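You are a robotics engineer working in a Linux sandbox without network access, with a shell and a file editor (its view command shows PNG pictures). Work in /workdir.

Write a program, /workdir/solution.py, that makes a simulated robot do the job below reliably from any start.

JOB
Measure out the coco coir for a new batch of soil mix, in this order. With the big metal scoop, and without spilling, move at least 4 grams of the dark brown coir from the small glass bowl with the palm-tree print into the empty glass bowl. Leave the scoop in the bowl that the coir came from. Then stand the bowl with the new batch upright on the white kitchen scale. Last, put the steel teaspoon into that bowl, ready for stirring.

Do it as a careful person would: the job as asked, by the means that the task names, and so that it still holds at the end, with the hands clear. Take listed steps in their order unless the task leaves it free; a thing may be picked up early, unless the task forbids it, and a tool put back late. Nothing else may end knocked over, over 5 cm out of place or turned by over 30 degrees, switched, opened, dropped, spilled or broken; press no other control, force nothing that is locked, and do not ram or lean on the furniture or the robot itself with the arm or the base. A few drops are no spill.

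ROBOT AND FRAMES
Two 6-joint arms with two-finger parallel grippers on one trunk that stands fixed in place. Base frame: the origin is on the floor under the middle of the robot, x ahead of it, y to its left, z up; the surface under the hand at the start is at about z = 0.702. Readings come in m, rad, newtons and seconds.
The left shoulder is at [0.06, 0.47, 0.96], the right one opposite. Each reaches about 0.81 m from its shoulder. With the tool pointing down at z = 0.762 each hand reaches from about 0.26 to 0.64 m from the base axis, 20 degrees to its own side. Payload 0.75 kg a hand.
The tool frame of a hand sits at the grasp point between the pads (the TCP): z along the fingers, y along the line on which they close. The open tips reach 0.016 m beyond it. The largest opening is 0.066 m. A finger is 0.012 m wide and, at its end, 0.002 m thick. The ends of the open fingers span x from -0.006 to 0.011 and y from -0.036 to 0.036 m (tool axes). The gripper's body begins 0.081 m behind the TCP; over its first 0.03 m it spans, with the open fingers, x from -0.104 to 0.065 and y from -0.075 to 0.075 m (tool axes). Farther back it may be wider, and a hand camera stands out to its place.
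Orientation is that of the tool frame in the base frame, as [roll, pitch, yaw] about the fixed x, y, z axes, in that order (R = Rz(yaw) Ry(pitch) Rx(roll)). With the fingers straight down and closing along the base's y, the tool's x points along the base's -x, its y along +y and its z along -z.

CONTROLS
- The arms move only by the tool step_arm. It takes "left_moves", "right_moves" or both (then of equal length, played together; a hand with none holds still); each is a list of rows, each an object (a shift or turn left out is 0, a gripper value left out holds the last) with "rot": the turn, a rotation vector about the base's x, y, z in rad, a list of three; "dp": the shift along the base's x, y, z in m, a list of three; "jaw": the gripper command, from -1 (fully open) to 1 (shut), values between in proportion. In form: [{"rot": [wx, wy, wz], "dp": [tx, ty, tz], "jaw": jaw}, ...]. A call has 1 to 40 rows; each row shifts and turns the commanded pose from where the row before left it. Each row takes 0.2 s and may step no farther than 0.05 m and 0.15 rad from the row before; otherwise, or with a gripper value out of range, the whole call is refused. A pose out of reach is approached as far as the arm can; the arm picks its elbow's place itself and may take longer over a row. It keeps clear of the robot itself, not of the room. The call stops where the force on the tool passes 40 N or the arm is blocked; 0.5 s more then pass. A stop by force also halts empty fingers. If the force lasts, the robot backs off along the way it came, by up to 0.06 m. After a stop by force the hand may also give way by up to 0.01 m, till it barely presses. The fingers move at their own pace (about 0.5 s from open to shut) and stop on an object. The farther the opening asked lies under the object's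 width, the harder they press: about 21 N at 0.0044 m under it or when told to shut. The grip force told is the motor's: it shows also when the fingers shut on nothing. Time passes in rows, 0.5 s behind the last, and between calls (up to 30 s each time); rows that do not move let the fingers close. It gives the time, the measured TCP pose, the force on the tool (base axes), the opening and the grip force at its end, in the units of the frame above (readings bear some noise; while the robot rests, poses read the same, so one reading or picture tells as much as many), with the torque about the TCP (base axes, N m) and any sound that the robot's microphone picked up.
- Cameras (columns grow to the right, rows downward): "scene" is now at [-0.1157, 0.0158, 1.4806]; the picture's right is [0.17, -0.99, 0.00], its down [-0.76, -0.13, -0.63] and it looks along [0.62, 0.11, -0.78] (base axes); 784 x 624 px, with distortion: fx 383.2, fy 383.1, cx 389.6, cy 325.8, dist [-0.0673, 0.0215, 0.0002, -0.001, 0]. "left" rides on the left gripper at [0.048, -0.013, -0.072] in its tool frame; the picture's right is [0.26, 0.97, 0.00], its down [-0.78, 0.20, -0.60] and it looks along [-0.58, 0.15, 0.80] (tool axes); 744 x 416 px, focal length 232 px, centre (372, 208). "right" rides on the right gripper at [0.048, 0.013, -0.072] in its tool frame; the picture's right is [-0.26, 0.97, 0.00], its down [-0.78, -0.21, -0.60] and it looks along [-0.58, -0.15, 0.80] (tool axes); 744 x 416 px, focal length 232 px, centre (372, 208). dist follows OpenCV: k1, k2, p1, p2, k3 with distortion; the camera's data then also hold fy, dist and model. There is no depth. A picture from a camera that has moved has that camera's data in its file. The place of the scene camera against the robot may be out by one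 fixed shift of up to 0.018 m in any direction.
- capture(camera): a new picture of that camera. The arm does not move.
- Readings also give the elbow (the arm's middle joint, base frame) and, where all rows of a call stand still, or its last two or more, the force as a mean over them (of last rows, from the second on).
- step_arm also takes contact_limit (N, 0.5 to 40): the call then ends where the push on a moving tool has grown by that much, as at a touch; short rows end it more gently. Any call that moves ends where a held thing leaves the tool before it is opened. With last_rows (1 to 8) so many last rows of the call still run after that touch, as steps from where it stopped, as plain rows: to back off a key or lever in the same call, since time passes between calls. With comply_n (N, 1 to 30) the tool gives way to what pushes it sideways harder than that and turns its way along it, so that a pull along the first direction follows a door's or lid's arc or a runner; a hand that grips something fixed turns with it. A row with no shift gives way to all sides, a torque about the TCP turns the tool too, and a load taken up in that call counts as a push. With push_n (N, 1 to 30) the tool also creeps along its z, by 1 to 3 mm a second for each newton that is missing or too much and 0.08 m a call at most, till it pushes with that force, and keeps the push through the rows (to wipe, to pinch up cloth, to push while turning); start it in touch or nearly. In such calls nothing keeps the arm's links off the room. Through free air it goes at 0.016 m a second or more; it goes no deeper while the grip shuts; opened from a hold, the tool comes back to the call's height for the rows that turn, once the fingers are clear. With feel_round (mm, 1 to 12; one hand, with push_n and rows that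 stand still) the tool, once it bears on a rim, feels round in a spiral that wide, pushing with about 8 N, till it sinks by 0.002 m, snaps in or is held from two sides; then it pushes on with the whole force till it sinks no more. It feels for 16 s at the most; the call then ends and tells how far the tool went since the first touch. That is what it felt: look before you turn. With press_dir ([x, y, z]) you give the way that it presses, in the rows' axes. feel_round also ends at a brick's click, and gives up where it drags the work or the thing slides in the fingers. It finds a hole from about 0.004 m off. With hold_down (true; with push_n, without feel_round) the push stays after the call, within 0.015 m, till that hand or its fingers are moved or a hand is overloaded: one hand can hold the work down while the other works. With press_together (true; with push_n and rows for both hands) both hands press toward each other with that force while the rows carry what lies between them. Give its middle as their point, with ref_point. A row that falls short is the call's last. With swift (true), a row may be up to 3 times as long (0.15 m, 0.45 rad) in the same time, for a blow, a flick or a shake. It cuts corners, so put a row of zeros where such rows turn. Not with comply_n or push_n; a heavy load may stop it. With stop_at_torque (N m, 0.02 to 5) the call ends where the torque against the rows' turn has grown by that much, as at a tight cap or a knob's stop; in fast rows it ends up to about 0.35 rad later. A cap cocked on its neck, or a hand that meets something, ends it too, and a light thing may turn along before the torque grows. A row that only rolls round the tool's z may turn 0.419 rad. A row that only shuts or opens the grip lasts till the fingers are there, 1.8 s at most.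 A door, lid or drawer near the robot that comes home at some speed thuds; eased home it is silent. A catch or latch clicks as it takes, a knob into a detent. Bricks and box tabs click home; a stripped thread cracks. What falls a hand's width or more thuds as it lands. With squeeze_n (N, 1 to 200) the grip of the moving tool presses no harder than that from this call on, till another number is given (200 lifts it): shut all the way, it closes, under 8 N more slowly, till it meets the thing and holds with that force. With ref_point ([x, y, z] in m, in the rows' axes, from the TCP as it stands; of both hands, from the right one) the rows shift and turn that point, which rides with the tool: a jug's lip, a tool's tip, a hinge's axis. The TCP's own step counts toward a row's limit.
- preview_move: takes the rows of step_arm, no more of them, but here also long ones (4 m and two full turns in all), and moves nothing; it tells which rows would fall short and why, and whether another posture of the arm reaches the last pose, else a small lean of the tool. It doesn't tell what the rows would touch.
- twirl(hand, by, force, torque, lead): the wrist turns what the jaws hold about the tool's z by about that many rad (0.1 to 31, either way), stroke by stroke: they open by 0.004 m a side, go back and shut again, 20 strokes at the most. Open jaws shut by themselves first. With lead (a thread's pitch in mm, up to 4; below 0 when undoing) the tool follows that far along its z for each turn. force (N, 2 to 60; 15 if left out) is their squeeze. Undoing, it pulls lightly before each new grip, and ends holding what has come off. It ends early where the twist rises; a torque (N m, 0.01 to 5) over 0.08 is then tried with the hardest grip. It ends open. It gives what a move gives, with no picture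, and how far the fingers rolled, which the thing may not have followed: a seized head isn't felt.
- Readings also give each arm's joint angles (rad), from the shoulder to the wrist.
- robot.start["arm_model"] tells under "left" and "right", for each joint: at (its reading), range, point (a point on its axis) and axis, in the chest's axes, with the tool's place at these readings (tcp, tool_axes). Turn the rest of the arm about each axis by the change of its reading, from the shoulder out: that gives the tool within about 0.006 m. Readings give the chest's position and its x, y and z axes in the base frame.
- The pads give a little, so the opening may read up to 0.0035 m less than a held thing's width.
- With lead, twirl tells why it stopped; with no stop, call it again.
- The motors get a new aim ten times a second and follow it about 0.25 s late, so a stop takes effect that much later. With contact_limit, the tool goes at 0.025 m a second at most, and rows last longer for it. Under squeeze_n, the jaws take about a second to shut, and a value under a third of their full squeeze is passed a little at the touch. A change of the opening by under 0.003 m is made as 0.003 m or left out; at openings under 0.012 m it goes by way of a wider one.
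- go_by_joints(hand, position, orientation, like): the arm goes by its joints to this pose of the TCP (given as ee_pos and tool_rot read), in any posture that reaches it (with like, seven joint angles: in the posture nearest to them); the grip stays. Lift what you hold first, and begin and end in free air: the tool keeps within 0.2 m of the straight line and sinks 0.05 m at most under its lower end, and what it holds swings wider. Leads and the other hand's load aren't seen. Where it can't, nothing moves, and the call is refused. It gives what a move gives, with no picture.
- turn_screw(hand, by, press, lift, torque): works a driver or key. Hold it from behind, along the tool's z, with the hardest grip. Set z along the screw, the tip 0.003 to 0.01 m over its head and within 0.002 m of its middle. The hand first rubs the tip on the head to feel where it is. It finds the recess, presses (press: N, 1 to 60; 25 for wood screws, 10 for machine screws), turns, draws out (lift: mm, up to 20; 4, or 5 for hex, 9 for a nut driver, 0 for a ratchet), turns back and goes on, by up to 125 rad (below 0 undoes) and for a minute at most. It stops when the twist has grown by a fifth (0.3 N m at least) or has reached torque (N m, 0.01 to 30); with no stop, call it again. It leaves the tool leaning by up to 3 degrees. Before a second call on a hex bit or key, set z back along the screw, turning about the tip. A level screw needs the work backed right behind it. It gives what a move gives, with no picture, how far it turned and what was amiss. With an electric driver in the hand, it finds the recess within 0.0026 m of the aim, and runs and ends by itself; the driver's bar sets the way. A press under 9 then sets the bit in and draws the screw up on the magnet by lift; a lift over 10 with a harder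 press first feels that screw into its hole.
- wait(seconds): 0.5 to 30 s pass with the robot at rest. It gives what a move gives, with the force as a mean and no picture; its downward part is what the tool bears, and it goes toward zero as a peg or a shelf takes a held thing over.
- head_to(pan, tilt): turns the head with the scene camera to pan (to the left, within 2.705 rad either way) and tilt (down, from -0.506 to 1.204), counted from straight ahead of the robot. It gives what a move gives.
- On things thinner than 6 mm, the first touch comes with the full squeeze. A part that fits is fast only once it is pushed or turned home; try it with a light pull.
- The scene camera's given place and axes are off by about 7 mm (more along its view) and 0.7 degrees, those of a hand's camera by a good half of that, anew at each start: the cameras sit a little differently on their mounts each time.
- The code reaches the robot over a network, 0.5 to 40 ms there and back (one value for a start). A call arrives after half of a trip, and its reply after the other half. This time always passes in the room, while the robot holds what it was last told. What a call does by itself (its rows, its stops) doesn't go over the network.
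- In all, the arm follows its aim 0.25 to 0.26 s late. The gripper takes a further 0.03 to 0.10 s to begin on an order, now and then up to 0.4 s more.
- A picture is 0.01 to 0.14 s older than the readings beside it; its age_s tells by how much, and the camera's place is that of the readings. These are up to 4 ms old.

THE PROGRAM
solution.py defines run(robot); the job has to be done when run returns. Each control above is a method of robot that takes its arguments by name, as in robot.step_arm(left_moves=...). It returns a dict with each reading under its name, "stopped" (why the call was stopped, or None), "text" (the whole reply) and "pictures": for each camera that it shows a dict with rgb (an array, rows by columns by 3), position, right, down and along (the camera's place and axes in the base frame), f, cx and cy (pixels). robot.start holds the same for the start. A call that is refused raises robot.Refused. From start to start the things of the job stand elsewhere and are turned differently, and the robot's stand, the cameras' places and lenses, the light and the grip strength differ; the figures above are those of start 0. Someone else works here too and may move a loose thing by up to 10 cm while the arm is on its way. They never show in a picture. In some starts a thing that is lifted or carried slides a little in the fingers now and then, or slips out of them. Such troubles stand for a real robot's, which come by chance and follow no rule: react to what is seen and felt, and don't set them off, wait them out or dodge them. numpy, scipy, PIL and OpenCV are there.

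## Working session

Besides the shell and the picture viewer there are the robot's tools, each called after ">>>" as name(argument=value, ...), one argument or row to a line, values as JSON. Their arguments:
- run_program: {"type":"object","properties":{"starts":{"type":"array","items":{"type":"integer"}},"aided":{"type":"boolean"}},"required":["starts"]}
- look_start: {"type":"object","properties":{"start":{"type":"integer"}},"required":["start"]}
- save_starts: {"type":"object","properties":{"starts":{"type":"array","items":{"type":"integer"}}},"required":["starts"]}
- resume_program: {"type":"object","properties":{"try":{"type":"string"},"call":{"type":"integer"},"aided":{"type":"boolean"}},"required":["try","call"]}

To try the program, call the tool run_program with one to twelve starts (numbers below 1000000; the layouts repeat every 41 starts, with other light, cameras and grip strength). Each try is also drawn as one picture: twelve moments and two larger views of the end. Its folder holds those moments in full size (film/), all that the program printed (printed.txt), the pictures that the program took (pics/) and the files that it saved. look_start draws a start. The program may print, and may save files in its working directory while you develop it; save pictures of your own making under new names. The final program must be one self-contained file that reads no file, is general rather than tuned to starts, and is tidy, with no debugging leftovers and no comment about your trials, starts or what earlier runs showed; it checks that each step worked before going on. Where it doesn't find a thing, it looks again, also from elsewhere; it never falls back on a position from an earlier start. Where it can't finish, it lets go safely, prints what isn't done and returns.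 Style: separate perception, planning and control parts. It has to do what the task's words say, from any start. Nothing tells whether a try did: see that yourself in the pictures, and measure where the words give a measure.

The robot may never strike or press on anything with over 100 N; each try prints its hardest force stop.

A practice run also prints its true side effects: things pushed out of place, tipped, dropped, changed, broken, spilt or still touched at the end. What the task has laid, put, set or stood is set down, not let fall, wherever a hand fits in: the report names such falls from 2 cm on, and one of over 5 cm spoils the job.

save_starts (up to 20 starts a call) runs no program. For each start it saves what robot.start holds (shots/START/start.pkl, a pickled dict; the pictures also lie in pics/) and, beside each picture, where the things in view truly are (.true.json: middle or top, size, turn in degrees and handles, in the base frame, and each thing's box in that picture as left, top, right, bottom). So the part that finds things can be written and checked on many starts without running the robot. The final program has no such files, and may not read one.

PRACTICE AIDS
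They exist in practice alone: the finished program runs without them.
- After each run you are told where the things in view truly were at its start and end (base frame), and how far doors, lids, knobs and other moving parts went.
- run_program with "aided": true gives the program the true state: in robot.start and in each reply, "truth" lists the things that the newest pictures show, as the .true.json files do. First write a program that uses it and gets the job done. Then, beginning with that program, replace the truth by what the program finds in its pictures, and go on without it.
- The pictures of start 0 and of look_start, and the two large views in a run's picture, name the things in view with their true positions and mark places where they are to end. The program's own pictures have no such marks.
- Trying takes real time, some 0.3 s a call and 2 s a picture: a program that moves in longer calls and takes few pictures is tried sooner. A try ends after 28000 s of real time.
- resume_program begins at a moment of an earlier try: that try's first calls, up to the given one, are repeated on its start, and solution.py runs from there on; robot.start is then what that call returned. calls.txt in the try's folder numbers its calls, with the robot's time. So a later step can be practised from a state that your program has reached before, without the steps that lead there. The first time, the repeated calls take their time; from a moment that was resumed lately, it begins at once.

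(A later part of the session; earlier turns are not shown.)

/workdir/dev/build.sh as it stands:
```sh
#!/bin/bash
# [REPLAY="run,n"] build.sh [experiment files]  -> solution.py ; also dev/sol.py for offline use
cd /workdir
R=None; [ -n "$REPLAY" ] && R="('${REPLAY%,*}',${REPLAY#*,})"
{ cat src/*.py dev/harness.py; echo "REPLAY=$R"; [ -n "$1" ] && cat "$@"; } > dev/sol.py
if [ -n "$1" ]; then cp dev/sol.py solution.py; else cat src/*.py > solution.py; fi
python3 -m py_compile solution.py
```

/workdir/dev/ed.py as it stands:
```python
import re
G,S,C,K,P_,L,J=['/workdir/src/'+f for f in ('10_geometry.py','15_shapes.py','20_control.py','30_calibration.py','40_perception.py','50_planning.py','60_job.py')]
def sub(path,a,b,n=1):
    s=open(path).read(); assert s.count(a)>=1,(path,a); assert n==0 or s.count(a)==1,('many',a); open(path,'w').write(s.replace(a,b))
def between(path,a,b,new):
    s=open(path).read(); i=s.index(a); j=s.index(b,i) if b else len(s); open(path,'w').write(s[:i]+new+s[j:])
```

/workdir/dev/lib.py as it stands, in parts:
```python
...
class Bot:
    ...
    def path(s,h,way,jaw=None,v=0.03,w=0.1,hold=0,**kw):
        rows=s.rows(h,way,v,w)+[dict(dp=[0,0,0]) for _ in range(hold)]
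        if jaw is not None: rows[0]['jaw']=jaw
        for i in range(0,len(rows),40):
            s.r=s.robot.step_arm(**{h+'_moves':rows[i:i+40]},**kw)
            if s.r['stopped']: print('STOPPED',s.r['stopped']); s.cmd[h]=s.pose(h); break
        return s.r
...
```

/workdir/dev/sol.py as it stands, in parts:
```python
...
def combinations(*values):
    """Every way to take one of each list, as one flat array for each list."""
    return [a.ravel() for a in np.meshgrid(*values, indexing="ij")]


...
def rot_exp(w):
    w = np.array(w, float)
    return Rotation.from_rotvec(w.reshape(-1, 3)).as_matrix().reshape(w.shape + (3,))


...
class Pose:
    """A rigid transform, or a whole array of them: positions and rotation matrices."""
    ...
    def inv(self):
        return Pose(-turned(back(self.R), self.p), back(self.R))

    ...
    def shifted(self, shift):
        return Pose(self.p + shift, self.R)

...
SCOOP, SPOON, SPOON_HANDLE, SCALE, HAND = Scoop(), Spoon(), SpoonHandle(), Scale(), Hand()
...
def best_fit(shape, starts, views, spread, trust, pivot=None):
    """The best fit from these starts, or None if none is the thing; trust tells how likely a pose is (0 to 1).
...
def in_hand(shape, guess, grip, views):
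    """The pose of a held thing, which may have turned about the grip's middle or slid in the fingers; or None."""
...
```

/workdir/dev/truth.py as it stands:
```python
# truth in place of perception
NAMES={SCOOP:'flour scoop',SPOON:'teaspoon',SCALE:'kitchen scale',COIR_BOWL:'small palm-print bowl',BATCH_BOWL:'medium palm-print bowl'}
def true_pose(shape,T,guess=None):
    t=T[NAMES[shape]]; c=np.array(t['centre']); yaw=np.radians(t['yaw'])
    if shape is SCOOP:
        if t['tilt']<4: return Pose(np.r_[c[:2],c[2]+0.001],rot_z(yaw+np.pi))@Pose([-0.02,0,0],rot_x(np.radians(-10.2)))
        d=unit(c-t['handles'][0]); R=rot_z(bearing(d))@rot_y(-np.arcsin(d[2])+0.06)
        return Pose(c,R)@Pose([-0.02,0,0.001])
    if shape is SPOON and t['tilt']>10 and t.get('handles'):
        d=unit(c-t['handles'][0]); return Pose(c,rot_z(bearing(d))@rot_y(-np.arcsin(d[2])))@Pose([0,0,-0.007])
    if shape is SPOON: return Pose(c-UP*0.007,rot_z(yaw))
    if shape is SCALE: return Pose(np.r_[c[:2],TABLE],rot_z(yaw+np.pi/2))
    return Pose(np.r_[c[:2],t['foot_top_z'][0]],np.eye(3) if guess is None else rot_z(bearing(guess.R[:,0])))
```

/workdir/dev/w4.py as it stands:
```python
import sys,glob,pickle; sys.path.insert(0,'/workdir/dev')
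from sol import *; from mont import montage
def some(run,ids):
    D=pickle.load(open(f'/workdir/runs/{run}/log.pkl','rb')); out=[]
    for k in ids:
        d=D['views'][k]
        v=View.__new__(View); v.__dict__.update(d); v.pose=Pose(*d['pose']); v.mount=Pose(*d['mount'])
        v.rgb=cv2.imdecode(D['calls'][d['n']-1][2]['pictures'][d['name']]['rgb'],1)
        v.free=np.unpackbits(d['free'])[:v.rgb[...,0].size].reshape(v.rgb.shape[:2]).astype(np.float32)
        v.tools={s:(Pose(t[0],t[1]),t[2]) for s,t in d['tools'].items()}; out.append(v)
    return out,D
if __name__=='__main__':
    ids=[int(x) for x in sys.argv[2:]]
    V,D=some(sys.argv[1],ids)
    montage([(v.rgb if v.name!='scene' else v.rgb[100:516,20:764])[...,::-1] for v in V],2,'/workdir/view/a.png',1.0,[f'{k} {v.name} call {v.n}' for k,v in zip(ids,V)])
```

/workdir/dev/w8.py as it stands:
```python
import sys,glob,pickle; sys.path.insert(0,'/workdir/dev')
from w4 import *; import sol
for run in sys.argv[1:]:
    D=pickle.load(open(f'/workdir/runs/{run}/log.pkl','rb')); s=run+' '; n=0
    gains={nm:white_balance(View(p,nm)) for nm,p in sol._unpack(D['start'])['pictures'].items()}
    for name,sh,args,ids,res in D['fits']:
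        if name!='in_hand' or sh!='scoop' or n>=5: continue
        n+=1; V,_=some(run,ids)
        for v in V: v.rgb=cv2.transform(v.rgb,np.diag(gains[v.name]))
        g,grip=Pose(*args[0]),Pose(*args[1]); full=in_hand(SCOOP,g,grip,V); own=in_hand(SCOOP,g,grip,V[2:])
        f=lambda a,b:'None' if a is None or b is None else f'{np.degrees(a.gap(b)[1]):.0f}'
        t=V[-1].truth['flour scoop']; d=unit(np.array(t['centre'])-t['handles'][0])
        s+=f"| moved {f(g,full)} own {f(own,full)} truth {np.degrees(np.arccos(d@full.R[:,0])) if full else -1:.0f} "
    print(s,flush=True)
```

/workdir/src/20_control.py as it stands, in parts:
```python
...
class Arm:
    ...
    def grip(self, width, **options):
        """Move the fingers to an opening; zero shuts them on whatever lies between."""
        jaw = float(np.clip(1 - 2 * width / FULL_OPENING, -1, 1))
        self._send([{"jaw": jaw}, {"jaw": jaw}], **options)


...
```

```bash
cd /workdir; export OMP_NUM_THREADS=1 OPENBLAS_NUM_THREADS=1; dev/build.sh dev/truth.py; python3 dev/w8.py 022_start5 022_start11 022_start4 022_start8 022_start9 022_start10 022_start18 021_start2 021_start3 021_start8 | grep -v '#'
```

```text
022_start5 | moved 5 own 2 truth 3 | moved 49 own None truth 10 | moved None own None truth -1 | moved None own None truth -1 | moved None own None truth -1 
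022_start11 | moved 2 own 0 truth 4 | moved 30 own 1 truth 6 | moved 4 own 3 truth 5 
022_start4 | moved 4 own 1 truth 2 | moved 1 own 3 truth 4 | moved 1 own 2 truth 4 | moved 1 own 2 truth 4 | moved 2 own 2 truth 4 
022_start8 | moved 11 own 7 truth 4 | moved 2 own 1 truth 3 | moved 0 own 0 truth 4 | moved 1 own 1 truth 3 | moved 1 own 1 truth 4 
022_start9 | moved 7 own 1 truth 4 | moved 5 own 1 truth 5 | moved 5 own 2 truth 4 
022_start10 | moved 2 own 2 truth 4 | moved 3 own 0 truth 3 | moved 2 own 1 truth 4 
022_start18 | moved 15 own 17 truth 4 | moved 1 own 6 truth 3 | moved 15 own 18 truth 4 | moved 1 own 5 truth 5 | moved 5 own 9 truth 6 
021_start2 | moved 4 own 23 truth 5 | moved 16 own 7 truth 4 | moved 1 own 17 truth 3 | moved 6 own 12 truth 3 | moved 4 own 3 truth 5 
021_start3 | moved 2 own 15 truth 2 | moved 2 own 3 truth 2 | moved 1 own 18 truth 3 | moved 1 own 2 truth 3 | moved 3 own 10 truth 3 
021_start8 | moved 9 own 21 truth 2 | moved 8 own 2 truth 3 | moved 22 own 7 truth 5 | moved 3 own 2 truth 4 | moved 1 own 2 truth 5 
```

```bash
cd /workdir; export OMP_NUM_THREADS=1 OPENBLAS_NUM_THREADS=1; python3 - <<'E'
import sys; sys.path.insert(0,'dev')
from ed import *
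between(P_,'def in_hand','def coir_grams','''def in_hand(shape, guess, grip, views):
    """The pose of a held thing, which may have turned about the grip's middle or slid in the fingers; or None."""
    if shape is SCOOP:
        axes, angles = guess.R, combinations([0, -15, 15], [0, -12, 12, 24, 36, 48, 60], [0])
    else:
        axes, angles = grip.R, combinations([0, -6, 6], [0, -8, 8, -18, 18], [0])
    pivot = Pose(grip.p, axes)
    turns = pivot @ Pose(R=rot_exp(np.radians(np.column_stack(angles)))) @ pivot.inv() @ guess
    for slides in ([[0, 0, 0]], [[x, 0, z] for x in (-0.028, -0.014, 0, 0.014, 0.028) for z in (0, 0.014)]):
        starts = [turns[k].shifted(grip.R @ slide) for slide in slides for k in range(turns.shape[0])]
        pose = best_fit(shape, starts, views, [0.006, 0.004, 0.004, 0.15, 0.15, 0.06], lambda fit: 1.0, grip.p)
        if pose:
            return pose
    return None


''')
E
dev/build.sh dev/truth.py; time python3 dev/w8.py 022_start5
```

```text
022_start5 | moved 5 own 2 truth 3 | moved 49 own 21 truth 10 | moved None own None truth -1 | moved None own None truth -1 | moved None own None truth -1 
real	0m37.488s
user	0m37.075s
sys	0m0.235s
```

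```bash
cd /workdir && wc -l src/* && cat src/50_planning.py
```

```text
  276 src/10_geometry.py
  236 src/15_shapes.py
  176 src/20_control.py
  100 src/30_calibration.py
  335 src/40_perception.py
  407 src/50_planning.py
  395 src/60_job.py
 1925 total


# =============================================================================
# Planning
# =============================================================================

HEADINGS = np.radians(np.arange(-180, 180, 15))
TURNS = Pose(R=rot_z(HEADINGS))
HOVER = 0.05
MARGIN = 0.045
GAPE = 0.036
# The scoop, tip up, with its load over the middle of a bowl.
POISED = Pose(UP * (BATCH_BOWL.height + 0.06), rot_y(np.radians(-10))) @ Pose(-SCOOP.LOAD)


class World:
    """Where things stand, as last seen."""

    def __init__(self):
        self.poses = {}
        self.clutter = Clutter({}, [])
        self.failed_grips = []

    def distance(self, points, ignore=()):
        """How far the points lie from the robot's base plate and from the things."""
        nearest = box_distance(points, *PLATE) - 0.008
        for shape, pose in self.poses.items():
            if shape not in ignore:
                nearest = np.minimum(nearest, shape.distance(pose.inv().apply(points)))
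        return nearest

    def scoop_over_bowls(self):
        """Whether the scoop's load is in or over one of the bowls, or between them."""
        line = np.linspace(self.poses[COIR_BOWL].p, self.poses[BATCH_BOWL].p, 5)
        return np.linalg.norm((line - self.poses[SCOOP].apply(SCOOP.LOAD))[:, :2], axis=1).min() < 0.07


def hold_across(point, lean, roll, flip):
    """Tool poses on a handle that lies along x: straight down, but leaning toward x and rolled about it."""
    return Pose(point, rot_x(roll) @ rot_y(np.pi - lean) @ rot_z(np.where(flip, 0, np.pi)))


def lowered(bowl, poses, points, gap):
    """The poses, in the bowl's frame, moved up or down till the points lie that gap over the glass."""
    return poses.shifted(bowl.lift(poses.apply(points), gap)[..., None] * UP)


def kept_over(poses, points, height):
    """The poses, raised where the points would lie under that height."""
    return poses.shifted(np.maximum(height - poses.apply(points)[..., 2].min(-1), 0)[..., None] * UP)


def digging(course, near_gap):
    """Poses of the scoop in the coir bowl, for its pitches (degrees) and its tip's places from the middle."""
    pitch, place = np.transpose(course)
    R = rot_y(np.radians(pitch))
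    poses = Pose(place[:, None] * [1, 0, 0] - turned(R, SCOOP.TIP), R)
    poses = lowered(COIR_BOWL, poses, SCOOP.hull, np.where(SCOOP.hull[:, 0] > 0.09, 0.002, near_gap))
    return kept_over(poses, SCOOP.handle_balls[:, :3], BATCH_BOWL.height + 0.026)


def pouring(aside, twist):
    """Poses of the scoop over the batch bowl's floor from level to past upright, tipping aside and twisting."""
    overturn = np.radians(98) + 0.15 * np.abs(aside)
    last = Pose(R=rot_z(twist) @ rot_exp(overturn[:, None] * heading(aside + np.pi / 2)))
    R = Pose().toward(last[:, None], np.arange(1, 9) / 8).R
    poses = lowered(BATCH_BOWL, Pose(-turned(R, SCOOP.LOAD), R), SCOOP.hull, 0.012)
    poses = kept_over(poses, SCOOP.hull, 0.04)
    return Pose.courses(POISED, *(poses[:, k] for k in range(8)))


def carrying(start, end, height, pivot):
    """Seven poses that lift a thing, take it across and set it down; it turns about its pivot on the way."""
    first, last = ((pose @ Pose(pivot)) for pose in (start, end))
    top = np.maximum(first.p[..., 2], last.p[..., 2]) + height
    first, last = (pose.shifted((top - pose.p[..., 2])[..., None] * UP) for pose in (first, last))
    across = [first.toward(last, share) @ Pose(-pivot) for share in np.linspace(0, 1, 5)]
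    return Pose.courses(start, *across, end)


def ferry_stops(poses):
    """Poses of the scoop, about level, with its load over the line between the bowls; and how awkward each is."""
    first, last = (poses[bowl].p + POISED.apply(SCOOP.LOAD) for bowl in (COIR_BOWL, BATCH_BOWL))
    share, rise, pitch, roll, yaw = combinations(np.linspace(0, 1, 5), [0.0, 0.035], np.radians([-10, 0]),
                                                 np.radians([-14, 0, 14]), HEADINGS)
    stops = Pose(first + np.outer(share, last - first) + np.outer(rise, UP), rot_z(yaw) @ rot_y(pitch) @ rot_x(roll))
    return stops @ Pose(-SCOOP.LOAD), 0.3 * (pitch == 0) + 2 * np.abs(roll) + 2 * rise


def dipping(pose):
    """The scoop's poses from poised over the coir bowl to one in it, with its load over the bowl all the while."""
    load = Pose(SCOOP.LOAD)
    turning = (POISED @ load).toward((pose @ load).shifted(UP * 0.05), np.linspace(0, 1, 5))
    return Pose.chain(turning @ load.inv(), pose.shifted(UP * 0.025))


def gape_for(askew):
    """How wide the fingers open for a thing that lies askew between them."""
    return GAPE if abs(bearing(askew.R[:, 0])) < 0.5 else 1.5 * GAPE


def closing_in(shape, tools, gape=GAPE):
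    """Courses of the open hand toward holds: from hovering to as near as the table lets the fingertips come."""
    way = unit(-tools.R[..., 2] + (10 * UP if shape is SPOON else 0))
    lack = TABLE + 0.002 - tools.apply(HAND.tips(gape))[..., 2].min(-1)
    short = np.maximum(lack, 0) / np.maximum(way[..., 2], 0.3)
    return Pose.courses(*(tools.shifted(way * (short + more)[..., None]) for more in (HOVER, HOVER / 2, 0)))


def carried(shape, hold):
    """The balls of a held thing in the tool's frame."""
    return placed(hold.inv(), shape.balls)


def scoop_holds():
    """Holds on the scoop, how awkward each is, and how far askew the fingers may close.

    On the handle's neck, with the fingertips against the pan, it can't droop. A pinch of the pan's wall only serves to move it.
    """
    lean, roll, flip = combinations(np.radians([0, 10, 20, 30, 40]), np.radians([-15, 0, 15, 30]), [False, True])
    neck = hold_across(np.zeros(3), lean, roll, flip)
    neck = neck.shifted(np.outer(neck.apply(HAND.tips(0.0))[..., 0].max(-1) + 0.001, [-1, 0, 0]))
    x, side, tilt, inward, turn = combinations([0.03, 0.06], [-1, 1], np.radians([-20, 0, 20]),
                                               np.radians([-5, 10, 25]), [False, True])
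    wall = hold_across(np.c_[x, side * 0.036, 0.014 + 0 * x], tilt, -side * inward, turn)
    awkward = np.r_[0.5 * np.abs(roll - 0.1), 0.3 + np.abs(tilt) + 1.5 * np.abs(inward - 0.17)]
    return Pose.chain(neck, wall), awkward, np.zeros(1)


def spoon_holds():
    """The same for the teaspoon, with the tips of the shut fingers just over the table."""
    x, lean, roll, flip = combinations([-0.035, -0.008, 0.012], np.radians([-52, -44, -36, -27, -15, 0, 15, 27, 36, 44, 52]),
                                       np.radians([-10, -5, 0, 5, 10]), [False, True])
    holds = hold_across(np.c_[x, 0 * x, 0.005 + 0 * x], lean, roll, flip)
    holds = holds @ Pose([0, 0, -0.012])
    holds = holds.shifted(np.outer(0.001 - holds.apply(HAND.tips(0.006))[..., 2].min(-1), UP))
    return holds, 0.8 * lean**2 + 12 * roll**2 + 20 * np.abs(x + 0.008), np.radians(np.arange(-56, 57, 14))


def cheapest(cost, failure):
    """The index of the least cost."""
    if not np.isfinite(cost).any():
        raise NoWay(failure)
    return np.unravel_index(np.argmin(cost), cost.shape)


STROKE = digging([(65, -0.028), (58, -0.016), (50, -0.001), (43, 0.014), (37, 0.028), (32, 0.038), (27, 0.046),
                  (21, 0.051), (14, 0.052), (6, 0.05), (-3, 0.045), (-12, 0.037)], 0.005)
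STROKE = Pose.chain(dipping(STROKE[0]), STROKE, POISED)
BEDDING = digging([(55, -0.008), (45, 0.012), (37, 0.028), (31, 0.039)], 0.003)
BEDDING = Pose.chain(dipping(BEDDING[0]), BEDDING, digging([(29, 0.04)], 0.0))
POUR_ASIDE, POUR_TWIST = combinations(np.radians([-20, 0, 20]), np.radians(np.arange(-120, 121, 30)))
POURS = pouring(POUR_ASIDE, POUR_TWIST)
HOLDS = {SCOOP: scoop_holds(), SPOON: spoon_holds()}


class Planner:
    """Finds moves for one arm that it can reach and that keep clear of everything."""

    def __init__(self, arm, other, world):
        self.arm, self.other, self.world = arm, other, world

    def tightness(self, q, opening, load, ignore, margin=0.0):
        """For each posture: the least clearance of forearm, hand and load, and a cost for passing close."""
        elbow, wrist, tool = self.arm.kin.links(q)
        parts = [(HAND.fingers(opening), 0.006), (HAND.BODY, 0.03)] + ([] if load is None else [(load, 0.02)])
        riding = np.concatenate([part for part, _ in parts])
        fore = wrist[..., None, :] + np.linspace(0.15, 1, 6)[:, None] * (elbow - wrist)[..., None, :]
        middles = np.concatenate([tool.apply(riding[:, :3]), fore], -2)
        radii = np.r_[riding[:, 3], [0.04] * 6]
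        room = np.concatenate([[room] * len(part) for part, room in parts] + [[0.03] * 6])
        clear = self.world.distance(middles, ignore) - radii
        if self.other not in ignore:
            clear = np.minimum(clear, ball_distance(middles, self.other.bulk()) - radii - 0.02)
        clear = np.minimum(clear, middles[..., 2] - radii - TABLE + np.where(room < 0.03, 0.004, 0))
        room = np.maximum(room, margin)
        cost = 30 * np.maximum(room - clear, 0).max(-1)
        cost += 60 * np.maximum(room + radii - self.world.clutter.distance(middles), 0).max(-1)
        return clear.min(-1), cost

    def rate(self, tools, opening, load=None, ignore=(), margin=0.0):
        """A cost for each course of tool poses (the last axis); infinite where it can't be followed."""
        q = self.arm.inverse(tools)
        room, steps = self.arm.room(q).min(-1), np.abs(np.diff(q, axis=-2))
        able = (room > 0.04) & (steps.max((-1, -2), initial=0) < 1.2)
        cost = np.where(able, 8 * np.maximum(0.45 - room, 0)**2 + 0.05 * steps[..., [3, 5]].sum((-1, -2)), np.inf)
        places = np.argwhere(able)
        for k in range(0, len(places), 200):
            index = tuple(places[k:k + 200].T)
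            clear, tight = self.tightness(q[index], opening, load, ignore, margin)
            cost[index] += np.where(clear.min(-1) > 0.6 * margin, tight.max(-1), np.inf)
        return cost

    def route(self, goal, load=None, ignore=()):
        """Joint angles by which the arm gets to the goal's: straight, or rising and drawing in on the way."""
        start, opening = self.arm.target(), self.arm.opening()

        def ways_out(q):
            tool = self.arm.forward(q)
            inward = unit((self.arm.kin.shoulder - tool.p) * [1, 1, 0])
            shifts = [UP * 0.06, UP * 0.14, UP * 0.14 + inward * 0.06, UP * 0.22 + inward * 0.1, -0.08 * tool.R[:, 2]]
            steps = self.arm.inverse(tool.shifted(np.array(shifts)))
            return [[]] + [[step] for step in steps if self.arm.room(step) > 0 and np.abs(step - q).max() < 1.5]

        least = min(0.01, self.tightness(np.array([start, goal]), opening, load, ignore)[0].min() - 0.002)
        middle = (start + goal) / 2
        routes = [[start, *out, *via, *home, goal] for out in ways_out(start) for home in ways_out(goal)
                  for via in ([], [np.r_[middle[0], PARKED[1:3], middle[3:]]])]
        costs = []
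        for route in routes:
            legs = np.abs(np.diff(route, axis=0)) @ [1, 1, 1, 0.3, 0.5, 0.3]
            dense = np.concatenate([np.linspace(a, b, int(leg / 0.06) + 2) for a, b, leg in zip(route, route[1:], legs)])
            clear, tight = self.tightness(dense, opening, load, ignore, MARGIN)
            costs.append(0.5 * legs.sum() + tight.sum() if clear.min() > least else np.inf)
            if len(costs) == 1 and tight.max() == 0:
                break
        return routes[cheapest(np.array(costs), f"the {self.arm.side} arm finds no free way")[0]][1:]

    def view(self, points, distance, toward=None, unlike=()):
        """The cost and pose of the best view of the points: clear of the fingers, along a direction, and a new one."""
        point, camera = (points.min(0) + points.max(0)) / 2, self.arm.camera
        around, dip, roll, farther, nod = combinations(HEADINGS[::2], np.radians([40, 55, 70, 85]), HEADINGS[::2],
                                                       [0.0, 0.06, 0.14], [0.25, 0.45])
        aim = rot_z(around) @ rot_y(np.pi / 2 + dip) @ rot_z(roll)
        sight = aim[..., 2]
        R = aim @ rot_x(-0.07 * self.arm.kin.sign) @ rot_y(nod)
        tools = Pose(point - (distance + farther)[:, None] * sight - turned(R, camera.pose.p), R)
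        cost = 1 - sight @ unit(-UP if toward is None else toward) + 4 * farther
        cost += 0.04 * np.abs(self.arm.inverse(tools) - self.arm.target()).sum(-1)
        cost += 2.5 * (1 - camera.shows(tools.inv().apply(points)).mean(-1))
        line = point - sight[:, None] * np.linspace(0.06, distance, 5)[:, None]
        cost += 20 * np.maximum(0.03 - ball_distance(line, self.other.bulk()).min(-1), 0)
        for eye in unlike:
            cost += 6 * np.maximum(sight @ unit(point - eye) - 0.8, 0)
        cost += 2 * self.rate(tools[:, None], FULL_OPENING, margin=MARGIN)
        return cost.min(), tools[cost.argmin()]

    def reaching(self, shape, poses, holds, gape=GAPE):
        """The cost of closing in on the thing, or of drawing back from it, at these poses with these holds."""
        tools = poses @ holds
        courses = closing_in(shape, tools, gape)[..., ::2]
        short = np.linalg.norm(tools.p - courses[..., -1].p, axis=-1)
        cost = self.rate(courses, gape, ignore=(shape, self.other)) + np.where(short < 0.007, 80 * short, np.inf)
        for failed in self.world.failed_grips:
            alike = (tools.R * failed.R).sum((-1, -2)) > 2.9
            cost += 0.5 * (alike & (np.linalg.norm(tools.p - failed.p, axis=-1) < 0.02))
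        return cost

    def picking(self, shape):
        """For each hold on a utensil: the turn that the closing fingers give it, and the cost of taking it so."""
        holds, awkward, skews = HOLDS[shape]
        pivots = holds.apply([0, 0, 0.012]) * [1, 0, 0]
        askew = Pose(pivots, rot_z(skews)[:, None]) @ Pose(-pivots)
        reach = np.array([self.reaching(shape, self.world.poses[shape] @ askew[k], holds, gape_for(askew[k, 0]))
                          + 2 * skew**2 for k, skew in enumerate(skews)])
        return askew[reach.argmin(0), np.arange(len(awkward))], reach.min(0) + awkward

    def free_places(self, shape):
        """Poses near a utensil's present one in which it can lie on the table."""
        here = self.world.poses[shape]
        x, y, yaw = combinations(np.arange(-0.2, 0.13, 0.04), np.arange(-0.2, 0.21, 0.04), HEADINGS)
        places = Pose(np.c_[here.p[0] + x, here.p[1] + y, np.full(len(x), TABLE)], rot_z(yaw)) @ shape.LYING
        points = places.apply(shape.balls[::2, :3])
        free = (self.world.distance(points, (shape,)).min(-1) > 0.025) & (points[..., 0].min(-1) > PLATE[1, 0] + 0.03)
        free &= places.p[:, 1] < self.world.poses[SCALE].p[1]
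        return places[free & (self.world.clutter.distance(points).min(-1) > 0.02)]

    def shifting(self, shape, places, worth):
        """The best way to move a utensil to one of the places: its cost, the hold, its turn and the way."""
        askew, reach = self.picking(shape)
        first = np.argsort(reach)[:8]
        holds, askew, reach = HOLDS[shape][0][first], askew[first], reach[first]
        leaving = self.reaching(shape, places, holds[:, None])
        best = np.argsort(worth + 0.3 * leaving.min(0))[:60]
        heights = np.array([0.012, 0.04] if shape is SCOOP else [0.012, 0.04, 0.1])
        ways = carrying((self.world.poses[shape] @ askew)[:, None, None], places[best][:, None], heights, shape.GRIP)
        cost = np.stack([self.rate(ways[k] @ holds[k], 0.018, carried(shape, holds[k]), (shape, self.other))
                         for k in range(len(first))])
        cost = 0.3 * (cost + leaving[:, best, None]) + worth[best, None] + 3 * heights + reach[:, None, None]
        k, place, height = np.unravel_index(cost.argmin(), cost.shape)
        return cost.min(), holds[k], askew[k], ways[k, place, height]

    def wielding(self, ways, hold):
        """The cost of the scoop's ways in a bowl: hand and handle have to keep clear."""
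        return self.rate(ways @ hold, 0.018, placed(hold.inv(), SCOOP.handle_balls), (SCOOP, self.other))

    def ferries(self, starts, ends, hold):
        """The cost of taking the level scoop from each start to each end, and a function that gives such a way."""
        stops, cost = ferry_stops(self.world.poses)
        cost += self.rate(stops[:, None] @ hold, 0.018, carried(SCOOP, hold), (SCOOP, self.other))
        poses, first = Pose.chain(starts, ends, stops[np.isfinite(cost)]), starts.shape[0]
        cost = np.r_[np.zeros(first + ends.shape[0]), cost[np.isfinite(cost)]]
        marks = np.c_[self.arm.inverse(poses @ hold) / 0.45, poses.apply(SCOOP.LOAD) / 0.06]
        widest = cdist(marks, marks, "chebyshev")
        linked = widest < 1
        linked[:first] = widest[:first] < np.clip(1.3 * widest[:first, first:].min(1, keepdims=True), 1, 4)
        links = linked * (0.005 + cdist(marks, marks)) * (0.05 + 0.1 * (cost + cost[:, None]))
        total, before = dijkstra(links, indices=range(first), return_predecessors=True)

        def way(start, end):
            visited = [first + end]
            while visited[0] != start:
                visited.insert(0, before[start, visited[0]])
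            return poses[visited]

        return total[:, first:first + ends.shape[0]], way

    def joining(self, ways, cost, hold):
        """The best of these ways of the scoop, from where it is now: the ferry to its start, and the way."""
        cheapest(cost, "the scoop can't be used as it is held")
        ways, cost = ways[np.isfinite(cost)], cost[np.isfinite(cost)]
        fares, ferry = self.ferries(self.world.poses[SCOOP][None], ways[:, 0], hold)
        best, = cheapest(cost + fares[0], "the scoop can't be brought there")
        return ferry(0, best), ways[best]

    def pours(self, hold):
        """The best pour into the batch bowl for each heading, beginning poised over it, and their costs."""
        headings = self.world.poses[BATCH_BOWL] @ TURNS
        cost = self.wielding(headings[:, None, None] @ POURS[:, [0, 1, 2, 4, 6, 8]], hold) + 0.4 * np.abs(POUR_ASIDE)
        return headings[:, None] @ POURS[cost.argmin(1)], cost.min(1)

    def strokes(self, hold):
        """Strokes through the coir, and their costs with the pour that follows."""
        strokes = (self.world.poses[COIR_BOWL] @ TURNS)[:, None] @ STROKE
        cost = self.wielding(strokes, hold)
        able = np.isfinite(cost)
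        if able.any():
            pours, pour_cost = self.pours(hold)
            best = np.argsort(pour_cost)[:10]
            cost[able] += (self.ferries(strokes[able, -1], pours[best, 0], hold)[0] + pour_cost[best]).min(1)
        return strokes, cost

    def scoop_use(self, holds):
        """What the later work costs with each hold on the scoop."""
        return np.array([self.strokes(holds[k])[1].min() if x < 0 else np.inf for k, x in enumerate(holds.p[:, 0])])

    def beddings(self, hold, next_hold=None):
        """Ways to lay the scoop into the coir bowl, and their costs: to be taken anew, or else with its handle out of the way."""
        ways = (self.world.poses[COIR_BOWL] @ TURNS)[:, None] @ BEDDING
        cost = self.wielding(ways, hold) + self.reaching(SCOOP, ways[:, -1], hold)
        if next_hold:
            return ways, cost + 3 * np.minimum(self.strokes(next_hold)[1], 3)
        handle = ways[:, -1].apply([-0.09, 0, 0])
        for shape in (BATCH_BOWL, SPOON):
            cost += 6 * np.maximum(0.24 - np.linalg.norm((handle - self.world.poses[shape].p)[:, :2], axis=1), 0)
        return ways, cost

    def bowl_grip(self, bowl, goal):
        """A hold on the bowl's rim from which it can be stood at the goal."""
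        around, lean, flip = combinations(HEADINGS, np.radians([-30, -15, 0, 15, 30]), [False, True])
        level = bowl.height - 0.014
        wall = np.array([0, np.interp(level, bowl.levels, bowl.radii) - bowl.WALL / 2, level])
        holds = Pose(R=rot_z(around)) @ hold_across(wall, lean, np.radians(-12), flip)
        standing = self.world.poses[bowl]
        cost = self.reaching(bowl, standing, holds) + np.abs(lean)
        best = np.argsort(cost)[:40]
        cost = cost[best] + [self.bowl_ways(bowl, standing, holds[k], goal)[1].min() for k in best]
        return holds[best[cheapest(cost, f"the {bowl.name} can't be reached")]]

    def bowl_ways(self, bowl, start, hold, goal):
        """Ways to stand the held bowl upright at the goal, turned more or less, and their costs."""
        turns = np.radians(np.arange(-120, 121, 15))
        ends = Pose(goal, rot_z(bearing(start.R[:, 0]) + turns))
        rise = max(goal[2], TABLE + SCALE.PAN[2]) + 0.028 - max(goal[2], start.p[2])
        ways = carrying(start, ends, max(rise, 0.0), np.zeros(3))
        ignore = (bowl, SCALE, SPOON, self.other)
        cost = self.rate(ways @ hold, 0.004, ignore=ignore) + 0.3 * np.abs(turns)
        return ways, cost + self.reaching(bowl, ends, hold)

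    def spoon_use(self, holds):
        """What laying the teaspoon into the batch bowl costs with each hold."""
        return self.spoon_ways(holds[:, None, None])[1].min(-1)

    def spoon_ways(self, hold):
        """Ways to lay the held teaspoon on the batch bowl's floor with its handle on the rim, and their costs."""
        R = rot_y(np.radians(38))
        leaning = lowered(BATCH_BOWL, Pose([0.02, 0, 0] - turned(R, SPOON.TIP), R), SPOON.hull, 0.003)
        ways = (self.world.poses[BATCH_BOWL] @ TURNS)[:, None] @ leaning.shifted(np.outer([0.09, 0.03, 0], UP))
        ignore = (SPOON, self.other)
        return ways, self.rate(ways @ hold, 0.02, ignore=ignore)


def plan_pick(planners, shape, use_of):
    """How to pick up a utensil: the arm's side, a hold, the turn that the closing fingers give it, and a way.

    The way is None if the hold serves for the later work, whose cost use_of tells.
    Otherwise it lays the utensil where a better hold can be had.
    """
    holds, awkward, _ = HOLDS[shape]
    patience = 5.0 if shape is SCOOP and planners[0].world.scoop_over_bowls() else 1.2
    uses = np.array([use_of(planner, holds) + awkward for planner in planners])
    user = cheapest(uses, f"the {shape.name} can't be brought where it is needed")[0]
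    options = []
    for planner, use in zip(planners, uses):
        askew, reach = planner.picking(shape)
        k = np.argmin(reach + use)
        options.append((reach[k] + use[k], planner.arm.side, holds[k], askew[k], None))
    if min(option[0] for option in options) > uses.min() + patience:
        places, later = planners[user].free_places(shape), np.argsort(uses[user])[:8]
        distance, angle = planners[user].world.poses[shape].gap(places)
        worth = (planners[user].reaching(shape, places[:, None], holds[later]) + uses[user, later]).min(-1)
        for planner in planners:
            if np.isfinite(worth).any() and np.isfinite(planner.picking(shape)[1]).any():
                cost, *move = planner.shifting(shape, places, worth + 1.5 * distance + 0.1 * angle)
                options.append((cost + 0.5, planner.arm.side, *move))
    best, = cheapest(np.array([option[0] for option in options]), f"the {shape.name} can't be picked up where it lies")
    return options[best][1:]
```

```bash
cd /workdir && cat src/60_job.py
```

```text
# =============================================================================
# The job
# =============================================================================

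SIGHT = {SCOOP: 0.24, SPOON: 0.22, COIR_BOWL: 0.25, BATCH_BOWL: 0.27, SCALE: 0.32}
GRIPPED = {SCOOP: (0.009, 0.026), BATCH_BOWL: (0.001, 0.012), SPOON: (0.001, 0.012)}
GRAMS_ASKED = 4.0
NUDGE = 0.009
ROUNDS = 12


class Worker:
    """One arm with its planner: it travels, looks, grips, carries and lets go."""

    def __init__(self, rig, side, other_side, world):
        self.rig, self.arm, self.world = rig, rig.arms[side], world
        self.plan = Planner(self.arm, rig.arms[other_side], world)
        self.mate = self.held = self.hold = self.meant_hold = self.origin = None

    def park(self):
        if self.held is None and np.abs(self.arm.target() - PARKED).max() > 0.25:
            self.arm.glide(self.plan.route(PARKED))

    def travel(self, tool):
        """Go to a pose by a free way."""
        self.mate.park()
        load = None if self.held is None else carried(self.held, self.hold)
        self.arm.glide(self.plan.route(self.arm.inverse(tool), load, (self.held,)))
        self.note_load()

    def slide(self, tools, step=0.012, turn=0.07, **options):
        """Go straight from pose to pose."""
        self.mate.park()
        path = self.arm.inverse(in_steps(Pose.chain(self.arm.forward(self.arm.target()), tools), step, turn))
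        if self.arm.room(path[1:]).min() < -0.1 or np.abs(np.diff(path, axis=0)).max() > 0.8:
            raise Trouble(f"the {self.arm.side} arm can't follow its way")
        self.arm.follow(path[1:], **options)
        self.note_load()

    def carry(self, poses, step=0.012, turn=0.07):
        self.slide(poses @ self.hold, step, turn)

    def grips(self):
        """Whether the fingers stand as far apart as the held thing is thick."""
        by_wall = self.held is SCOOP and self.hold.p[0] > 0
        least, most = (-1, 0.008) if by_wall else GRIPPED[self.held]
        return least <= self.arm.opening() <= most

    def note_load(self):
        if self.held is not None:
            self.world.poses[self.held] = self.arm.pose() @ self.hold.inv()
            if not self.grips():
                raise Trouble(f"the {self.held.name} isn't in the fingers")

    def look(self, slack=0.002):
        """A picture by the hand's camera; with little slack, what it shows is placed as this hand sees it."""
        view = self.rig.look(self.arm.side)
        view.slack[:2] = slack
        return view

    def release(self):
        shape, self.held = self.held, None
        self.arm.grip(0.8 * GAPE)
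        self.slide(closing_in(shape, self.arm.forward(self.arm.target()))[0])

    def withdraw(self):
        """After a mishap: let go of what isn't gripped any more, and rise clear of the work."""
        if self.held is not None:
            self.world.poses[self.held] = self.arm.pose() @ self.hold.inv()
            self.held = self.held if self.grips() else None
        if self.held is None and self.arm.opening() < 0.7 * GAPE:
            self.arm.grip(GAPE)
        tool = self.arm.pose()
        lowest = tool.p if self.held is None else (tool @ self.hold.inv()).apply(self.held.MIDDLE)
        if lowest[2] < TABLE + 0.12 and self.held is not BATCH_BOWL:
            clear = tool if self.held else tool.shifted(-0.02 * tool.R[:, 2])
            self.slide(Pose.chain(clear, clear.shifted(UP * min(TABLE + 0.13 - lowest[2], 0.08))))
            self.arm.settle()

    def put_back(self):
        """Set the held thing down where it was taken from."""
        self.travel(self.origin.shifted(UP * 0.04) @ self.hold)
        self.carry(self.origin, 0.005)
        self.release()


class Job:
    """The steps in their order. Each looks first, tells whether its result is there, and else works toward it."""

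    def __init__(self, robot):
        self.rig, self.world = Rig(robot), World()
        self.poses = self.world.poses
        self.right, self.left = self.workers = [Worker(self.rig, *sides, self.world) for sides in (SIDES, SIDES[::-1])]
        self.right.mate, self.left.mate = self.left, self.right
        self.sweeps = self.loads = 0

    # ---- Looking

    def sweep(self):
        """Pictures of the whole table by the free hands and the head; each time from other places."""
        postures = SURVEY_POSTURES + np.array([0.12, -0.1, 0, 0, 0, 0.5]) * np.sin(2.0 * self.sweeps)
        self.sweeps += 1
        views = []
        for worker in self.workers:
            worker.mate.park()
            for joints in postures[worker.plan.tightness(postures, FULL_OPENING, None, ())[0] > 0.02]:
                if not worker.held:
                    worker.arm.glide(worker.plan.route(joints), 0.045, 0.14)
                    views.append(worker.look())
            worker.park()
        return views + [self.rig.look("scene")]

    def survey(self):
        """Look over the table from many sides, calibrate by that, and find the things."""
        for arm in self.rig.arms.values():
            arm.glide([PARKED], 0.045, 0.14)
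        self.rig.aim_head(0.0, 0.85)
        views = self.sweep()
        calibrate(self.rig, views)
        self.poses.clear()
        for shape in (SCALE, BATCH_BOWL, COIR_BOWL, SCOOP, SPOON):
            pose = find(shape, self.poses, views)
            if pose is None:
                raise Trouble(f"the {shape.name} can't be found")
            self.poses[shape] = pose
        self.world.clutter = Clutter(self.poses, views)
        return True

    def observe(self, shape, farther=0.0, toward=None, earlier=()):
        """A picture of a thing by a free hand's camera, from another side than the earlier ones."""
        points, eyes = self.poses[shape].apply(shape.outline(UP)[0][::4]), [view.pose.p for view in earlier]
        options = [(*worker.plan.view(points, SIGHT[shape] + farther, toward, eyes), worker)
                   for worker in self.workers if not worker.held]
        best, = cheapest(np.array([option[0] for option in options]), "no camera can get a view")
        _, tool, worker = options[best]
        worker.travel(tool)
        if worker.arm.opening() < FULL_OPENING - 0.005:
            worker.arm.grip(FULL_OPENING)
        return worker.look()

    def note(self, shape, views):
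        """Note where the pictures show a resting thing. Tells whether they show it."""
        pose = locate(shape, self.poses, views)
        if pose is not None:
            self.poses[shape] = pose
        return pose is not None

    def search(self, shape):
        """Look for a lost thing all over the table."""
        pose = find(shape, self.poses, self.sweep())
        if pose is not None:
            self.poses[shape] = pose

    def inspect(self, shape):
        """Look at a resting thing from close by; from farther off and then all over the table if it isn't found."""
        views = []
        for farther in (0.0, 0.0, 0.08, 0.08, 0.15, 0.15):
            views.append(self.observe(shape, farther, earlier=views))
            if len(views) > 1:
                latest = views[-3:] + [self.rig.look("scene")]
                if self.note(shape, latest):
                    return latest
        self.search(shape)
        raise Trouble(f"the {shape.name} isn't where it was last seen")

    def stayed(self, shape, views):
        """Whether a thing is about where it was last seen."""
        before = self.poses[shape]
        if not self.note(shape, views):
            self.inspect(shape)
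        distance, angle = before.gap(self.poses[shape])
        return distance < 0.012 and angle < 0.2

    def check_hold(self, worker, target):
        """Measure how the held thing sits in the fingers. Returns pictures of the target beside it."""
        shape, pose = worker.held, self.poses[worker.held]
        aside = np.cross(UP, pose.R[:, 0]) if shape is SCOOP else np.zeros(3)
        aside *= np.sign(aside @ (pose.p - worker.mate.arm.kin.shoulder))
        views = [self.observe(shape, toward=aside - UP)]
        views.append(self.observe(target, earlier=views))
        worker.mate.park()
        views += [worker.look(0.0005), self.rig.look("scene")]
        if shape is not SPOON:
            pose = in_hand(shape, worker.arm.pose() @ worker.hold.inv(), worker.arm.pose(), views)
            if pose is None:
                raise Trouble(f"the {shape.name} isn't seen in the hand")
            worker.hold = pose.inv() @ worker.arm.pose()
        worker.note_load()
        if shape is SCOOP:
            for view in views:
                view.hide(pose.apply(shape.hull))
        return views

    def lies_in(self, shape, bowl):
        return holds_tip(bowl, self.poses[bowl], shape, self.poses[shape])

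    def grams_in_batch(self):
        view = self.observe(BATCH_BOWL)
        self.stayed(BATCH_BOWL, [view, self.rig.look("scene")])
        return coir_grams(self.poses[BATCH_BOWL], view)

    # ---- Handling

    def grasp(self, worker, shape, hold, askew=Pose()):
        """Close in on a thing and grip it, unless it has been moved meanwhile."""
        gape = gape_for(askew)
        ahead = np.array([NUDGE * (shape is SCOOP and hold.p[0] < 0), 0, 0])
        landing = askew @ hold.shifted(-ahead)
        worker.arm.grip(gape)
        worker.travel(closing_in(shape, self.poses[shape] @ landing, gape)[0])
        hovering = worker.arm.target()
        if not self.stayed(shape, [worker.look(0.0003), self.rig.look("scene")]) or (hovering != worker.arm.target()).any():
            raise Trouble(f"the {shape.name} isn't where it was")
        course = closing_in(shape, self.poses[shape] @ landing, gape)
        self.world.failed_grips.append(self.poses[shape] @ askew @ hold)
        worker.slide(course[1])
        worker.arm.settle()
        worker.slide(course[2], 0.008, contact_limit=25)
        if ahead.any():
            worker.arm.grip(0.7 * gape)
            worker.slide(course[2].shifted(self.poses[shape].R @ ahead * 1.3), 0.006)
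        worker.arm.grip(0.0)
        worker.origin = self.poses[shape] @ askew
        worker.held, worker.hold, worker.meant_hold = shape, worker.origin.inv() @ worker.arm.pose(), hold
        worker.note_load()
        self.world.failed_grips.pop()

    def take(self, workers, shape, use_of):
        """Pick up a utensil with a hold that serves for its use, or else lay it where such a hold can be had."""
        side, hold, askew, way = plan_pick([worker.plan for worker in workers], shape, use_of)
        worker = self.workers[SIDES.index(side)]
        self.grasp(worker, shape, hold, askew)
        if way is None:
            worker.carry(worker.origin.shifted(UP * 0.03))
        else:
            worker.carry(way[1:-1])
            worker.arm.settle()
            worker.carry(way[-1], 0.008)
            worker.release()

    def line_up(self, worker, target, approach):
        """Approach a target till it and the hold are seen to be as planned. Returns the rest of the way."""
        for _ in range(4):
            way = approach()
            hold, way = worker.hold, self.poses[target].inv() @ way
            if self.stayed(target, self.check_hold(worker, target)) and hold.gap(worker.hold)[1] < 0.2:
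                way = self.poses[target] @ way
                worker.carry(way[0], 0.008, 0.04)
                worker.arm.settle()
                return way[1:]
        raise Trouble(f"the {worker.held.name} can't be lined up with the {target.name}")

    def poise(self, ways_of):
        """Bring the scoop over a bowl, to the start of the best of its ways there; between the bowls it is kept level."""
        worker = self.right
        ways, cost = ways_of(worker.hold)
        if self.world.scoop_over_bowls():
            ferry, way = worker.plan.joining(ways, cost, worker.hold)
            worker.carry(ferry[1:], 0.008, 0.04)
        else:
            way = ways[cheapest(cost, "the scoop can't be brought over the bowl")]
            worker.travel(way[0] @ worker.hold)
        return way

    def move_load(self):
        """One stroke through the coir, one pour, and back over the coir bowl."""
        worker = self.right
        stroke = self.line_up(worker, COIR_BOWL, partial(self.poise, worker.plan.strokes))
        worker.carry(stroke[:5], 0.01, 0.07)
        worker.carry(stroke[5:], 0.005, 0.04)
        pour = self.line_up(worker, BATCH_BOWL, partial(self.poise, worker.plan.pours))
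        poised = self.poses[SCOOP]
        self.loads += 1
        worker.carry(pour, 0.006, 0.05)
        self.rig.robot.wait(seconds=1.0)
        worker.carry(Pose.chain(pour[::-1], poised), 0.012, 0.1)
        self.poise(worker.plan.strokes)

    def lay_scoop(self, next_hold=None):
        """Lay the held scoop into the coir bowl."""
        worker = self.right
        beddings = partial(worker.plan.beddings, next_hold=next_hold)
        worker.carry(self.line_up(worker, COIR_BOWL, partial(self.poise, beddings)), 0.007, 0.06)
        worker.release()

    def bring_bowl(self):
        """Carry the batch bowl, upright, to just over the scale's pan."""
        worker, held = self.left, self.poses[BATCH_BOWL]
        upright = Pose(held.p, rot_z(bearing(held.R[:, 0])))
        ways, cost = worker.plan.bowl_ways(BATCH_BOWL, upright, worker.hold, self.poses[SCALE].apply(SCALE.PAN))
        way = ways[cheapest(cost, "the batch bowl can't be brought to the scale")]
        worker.carry(way[1:-1])
        return way[-2:]

    def bring_spoon(self, worker):
        ways, cost = worker.plan.spoon_ways(worker.hold)
        way = ways[cheapest(cost, "the teaspoon can't be brought into the batch bowl")]
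        worker.travel(way[0] @ worker.hold)
        return way

    # ---- The steps

    def fill(self):
        if self.loads and self.grams_in_batch() > GRAMS_ASKED * (1.75 if self.loads < 4 else 1.3):
            return True
        if not self.right.held:
            self.inspect(SCOOP)
            self.take([self.right], SCOOP, Planner.scoop_use)
        if self.right.held:
            try:
                self.move_load()
            except NoWay:
                self.lay_scoop(self.right.meant_hold)
        return False

    def leave_scoop(self):
        worker = self.right
        if not worker.held:
            self.note(COIR_BOWL, self.inspect(SCOOP))
            if self.lies_in(SCOOP, COIR_BOWL):
                return True
            self.take([worker], SCOOP, Planner.scoop_use)
        if worker.held:
            self.lay_scoop()
        return False

    def weigh(self):
        worker = self.left
        if not worker.held:
            self.stayed(SCALE, self.inspect(BATCH_BOWL))
            pan = self.poses[SCALE].apply(SCALE.PAN)
            if np.linalg.norm(self.poses[BATCH_BOWL].p - pan) < 0.025:
                return True
            self.grasp(worker, BATCH_BOWL, worker.plan.bowl_grip(BATCH_BOWL, pan))
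            worker.carry(worker.origin.shifted(UP * 0.045), 0.008)
            worker.arm.settle()
        self.note(SCALE, self.check_hold(worker, SCALE))
        standing = self.line_up(worker, SCALE, self.bring_bowl)[-1]
        worker.carry(standing.shifted(UP * -0.008), 0.004)
        worker.release()
        return False

    def add_spoon(self):
        if not any(worker.held for worker in self.workers):
            self.note(BATCH_BOWL, self.inspect(SPOON))
            if self.lies_in(SPOON, BATCH_BOWL):
                return True
            self.take(self.workers, SPOON, Planner.spoon_use)
        for worker in self.workers:
            if worker.held:
                worker.carry(self.line_up(worker, BATCH_BOWL, partial(self.bring_spoon, worker)), 0.008)
                worker.release()
        return False

    def attempt(self, action):
        """The action's result, or the trouble that it ran into."""
        try:
            return action()
        except (Trouble, self.rig.robot.Refused) as trouble:
            return trouble

    def achieve(self, step):
        """Work at a step till its result is seen. Returns what kept it from being done, if anything."""
        problem = "its result isn't seen"
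        for _ in range(ROUNDS):
            outcome = self.attempt(step)
            if outcome is True:
                return None
            if outcome:
                problem = outcome
                for worker in self.workers:
                    self.attempt(worker.withdraw)
        return problem

    def work(self):
        steps = [("finding the things", self.survey), ("moving the coir into the empty bowl", self.fill),
                 ("leaving the scoop in the coir bowl", self.leave_scoop),
                 ("standing the batch on the scale", self.weigh), ("putting the teaspoon in", self.add_spoon)]
        for k, (_, step) in enumerate(steps):
            problem = self.achieve(step)
            if problem:
                print(f"Stopped, since {problem}. Not done: {'; '.join(name for name, _ in steps[k:])}.")
                break
        if self.right.held is SCOOP and self.world.scoop_over_bowls():
            self.attempt(self.lay_scoop)
        for worker in self.workers:
            if worker.held:
                self.attempt(worker.put_back)
            self.attempt(worker.park)


def run(robot):
    Job(robot).work()
```

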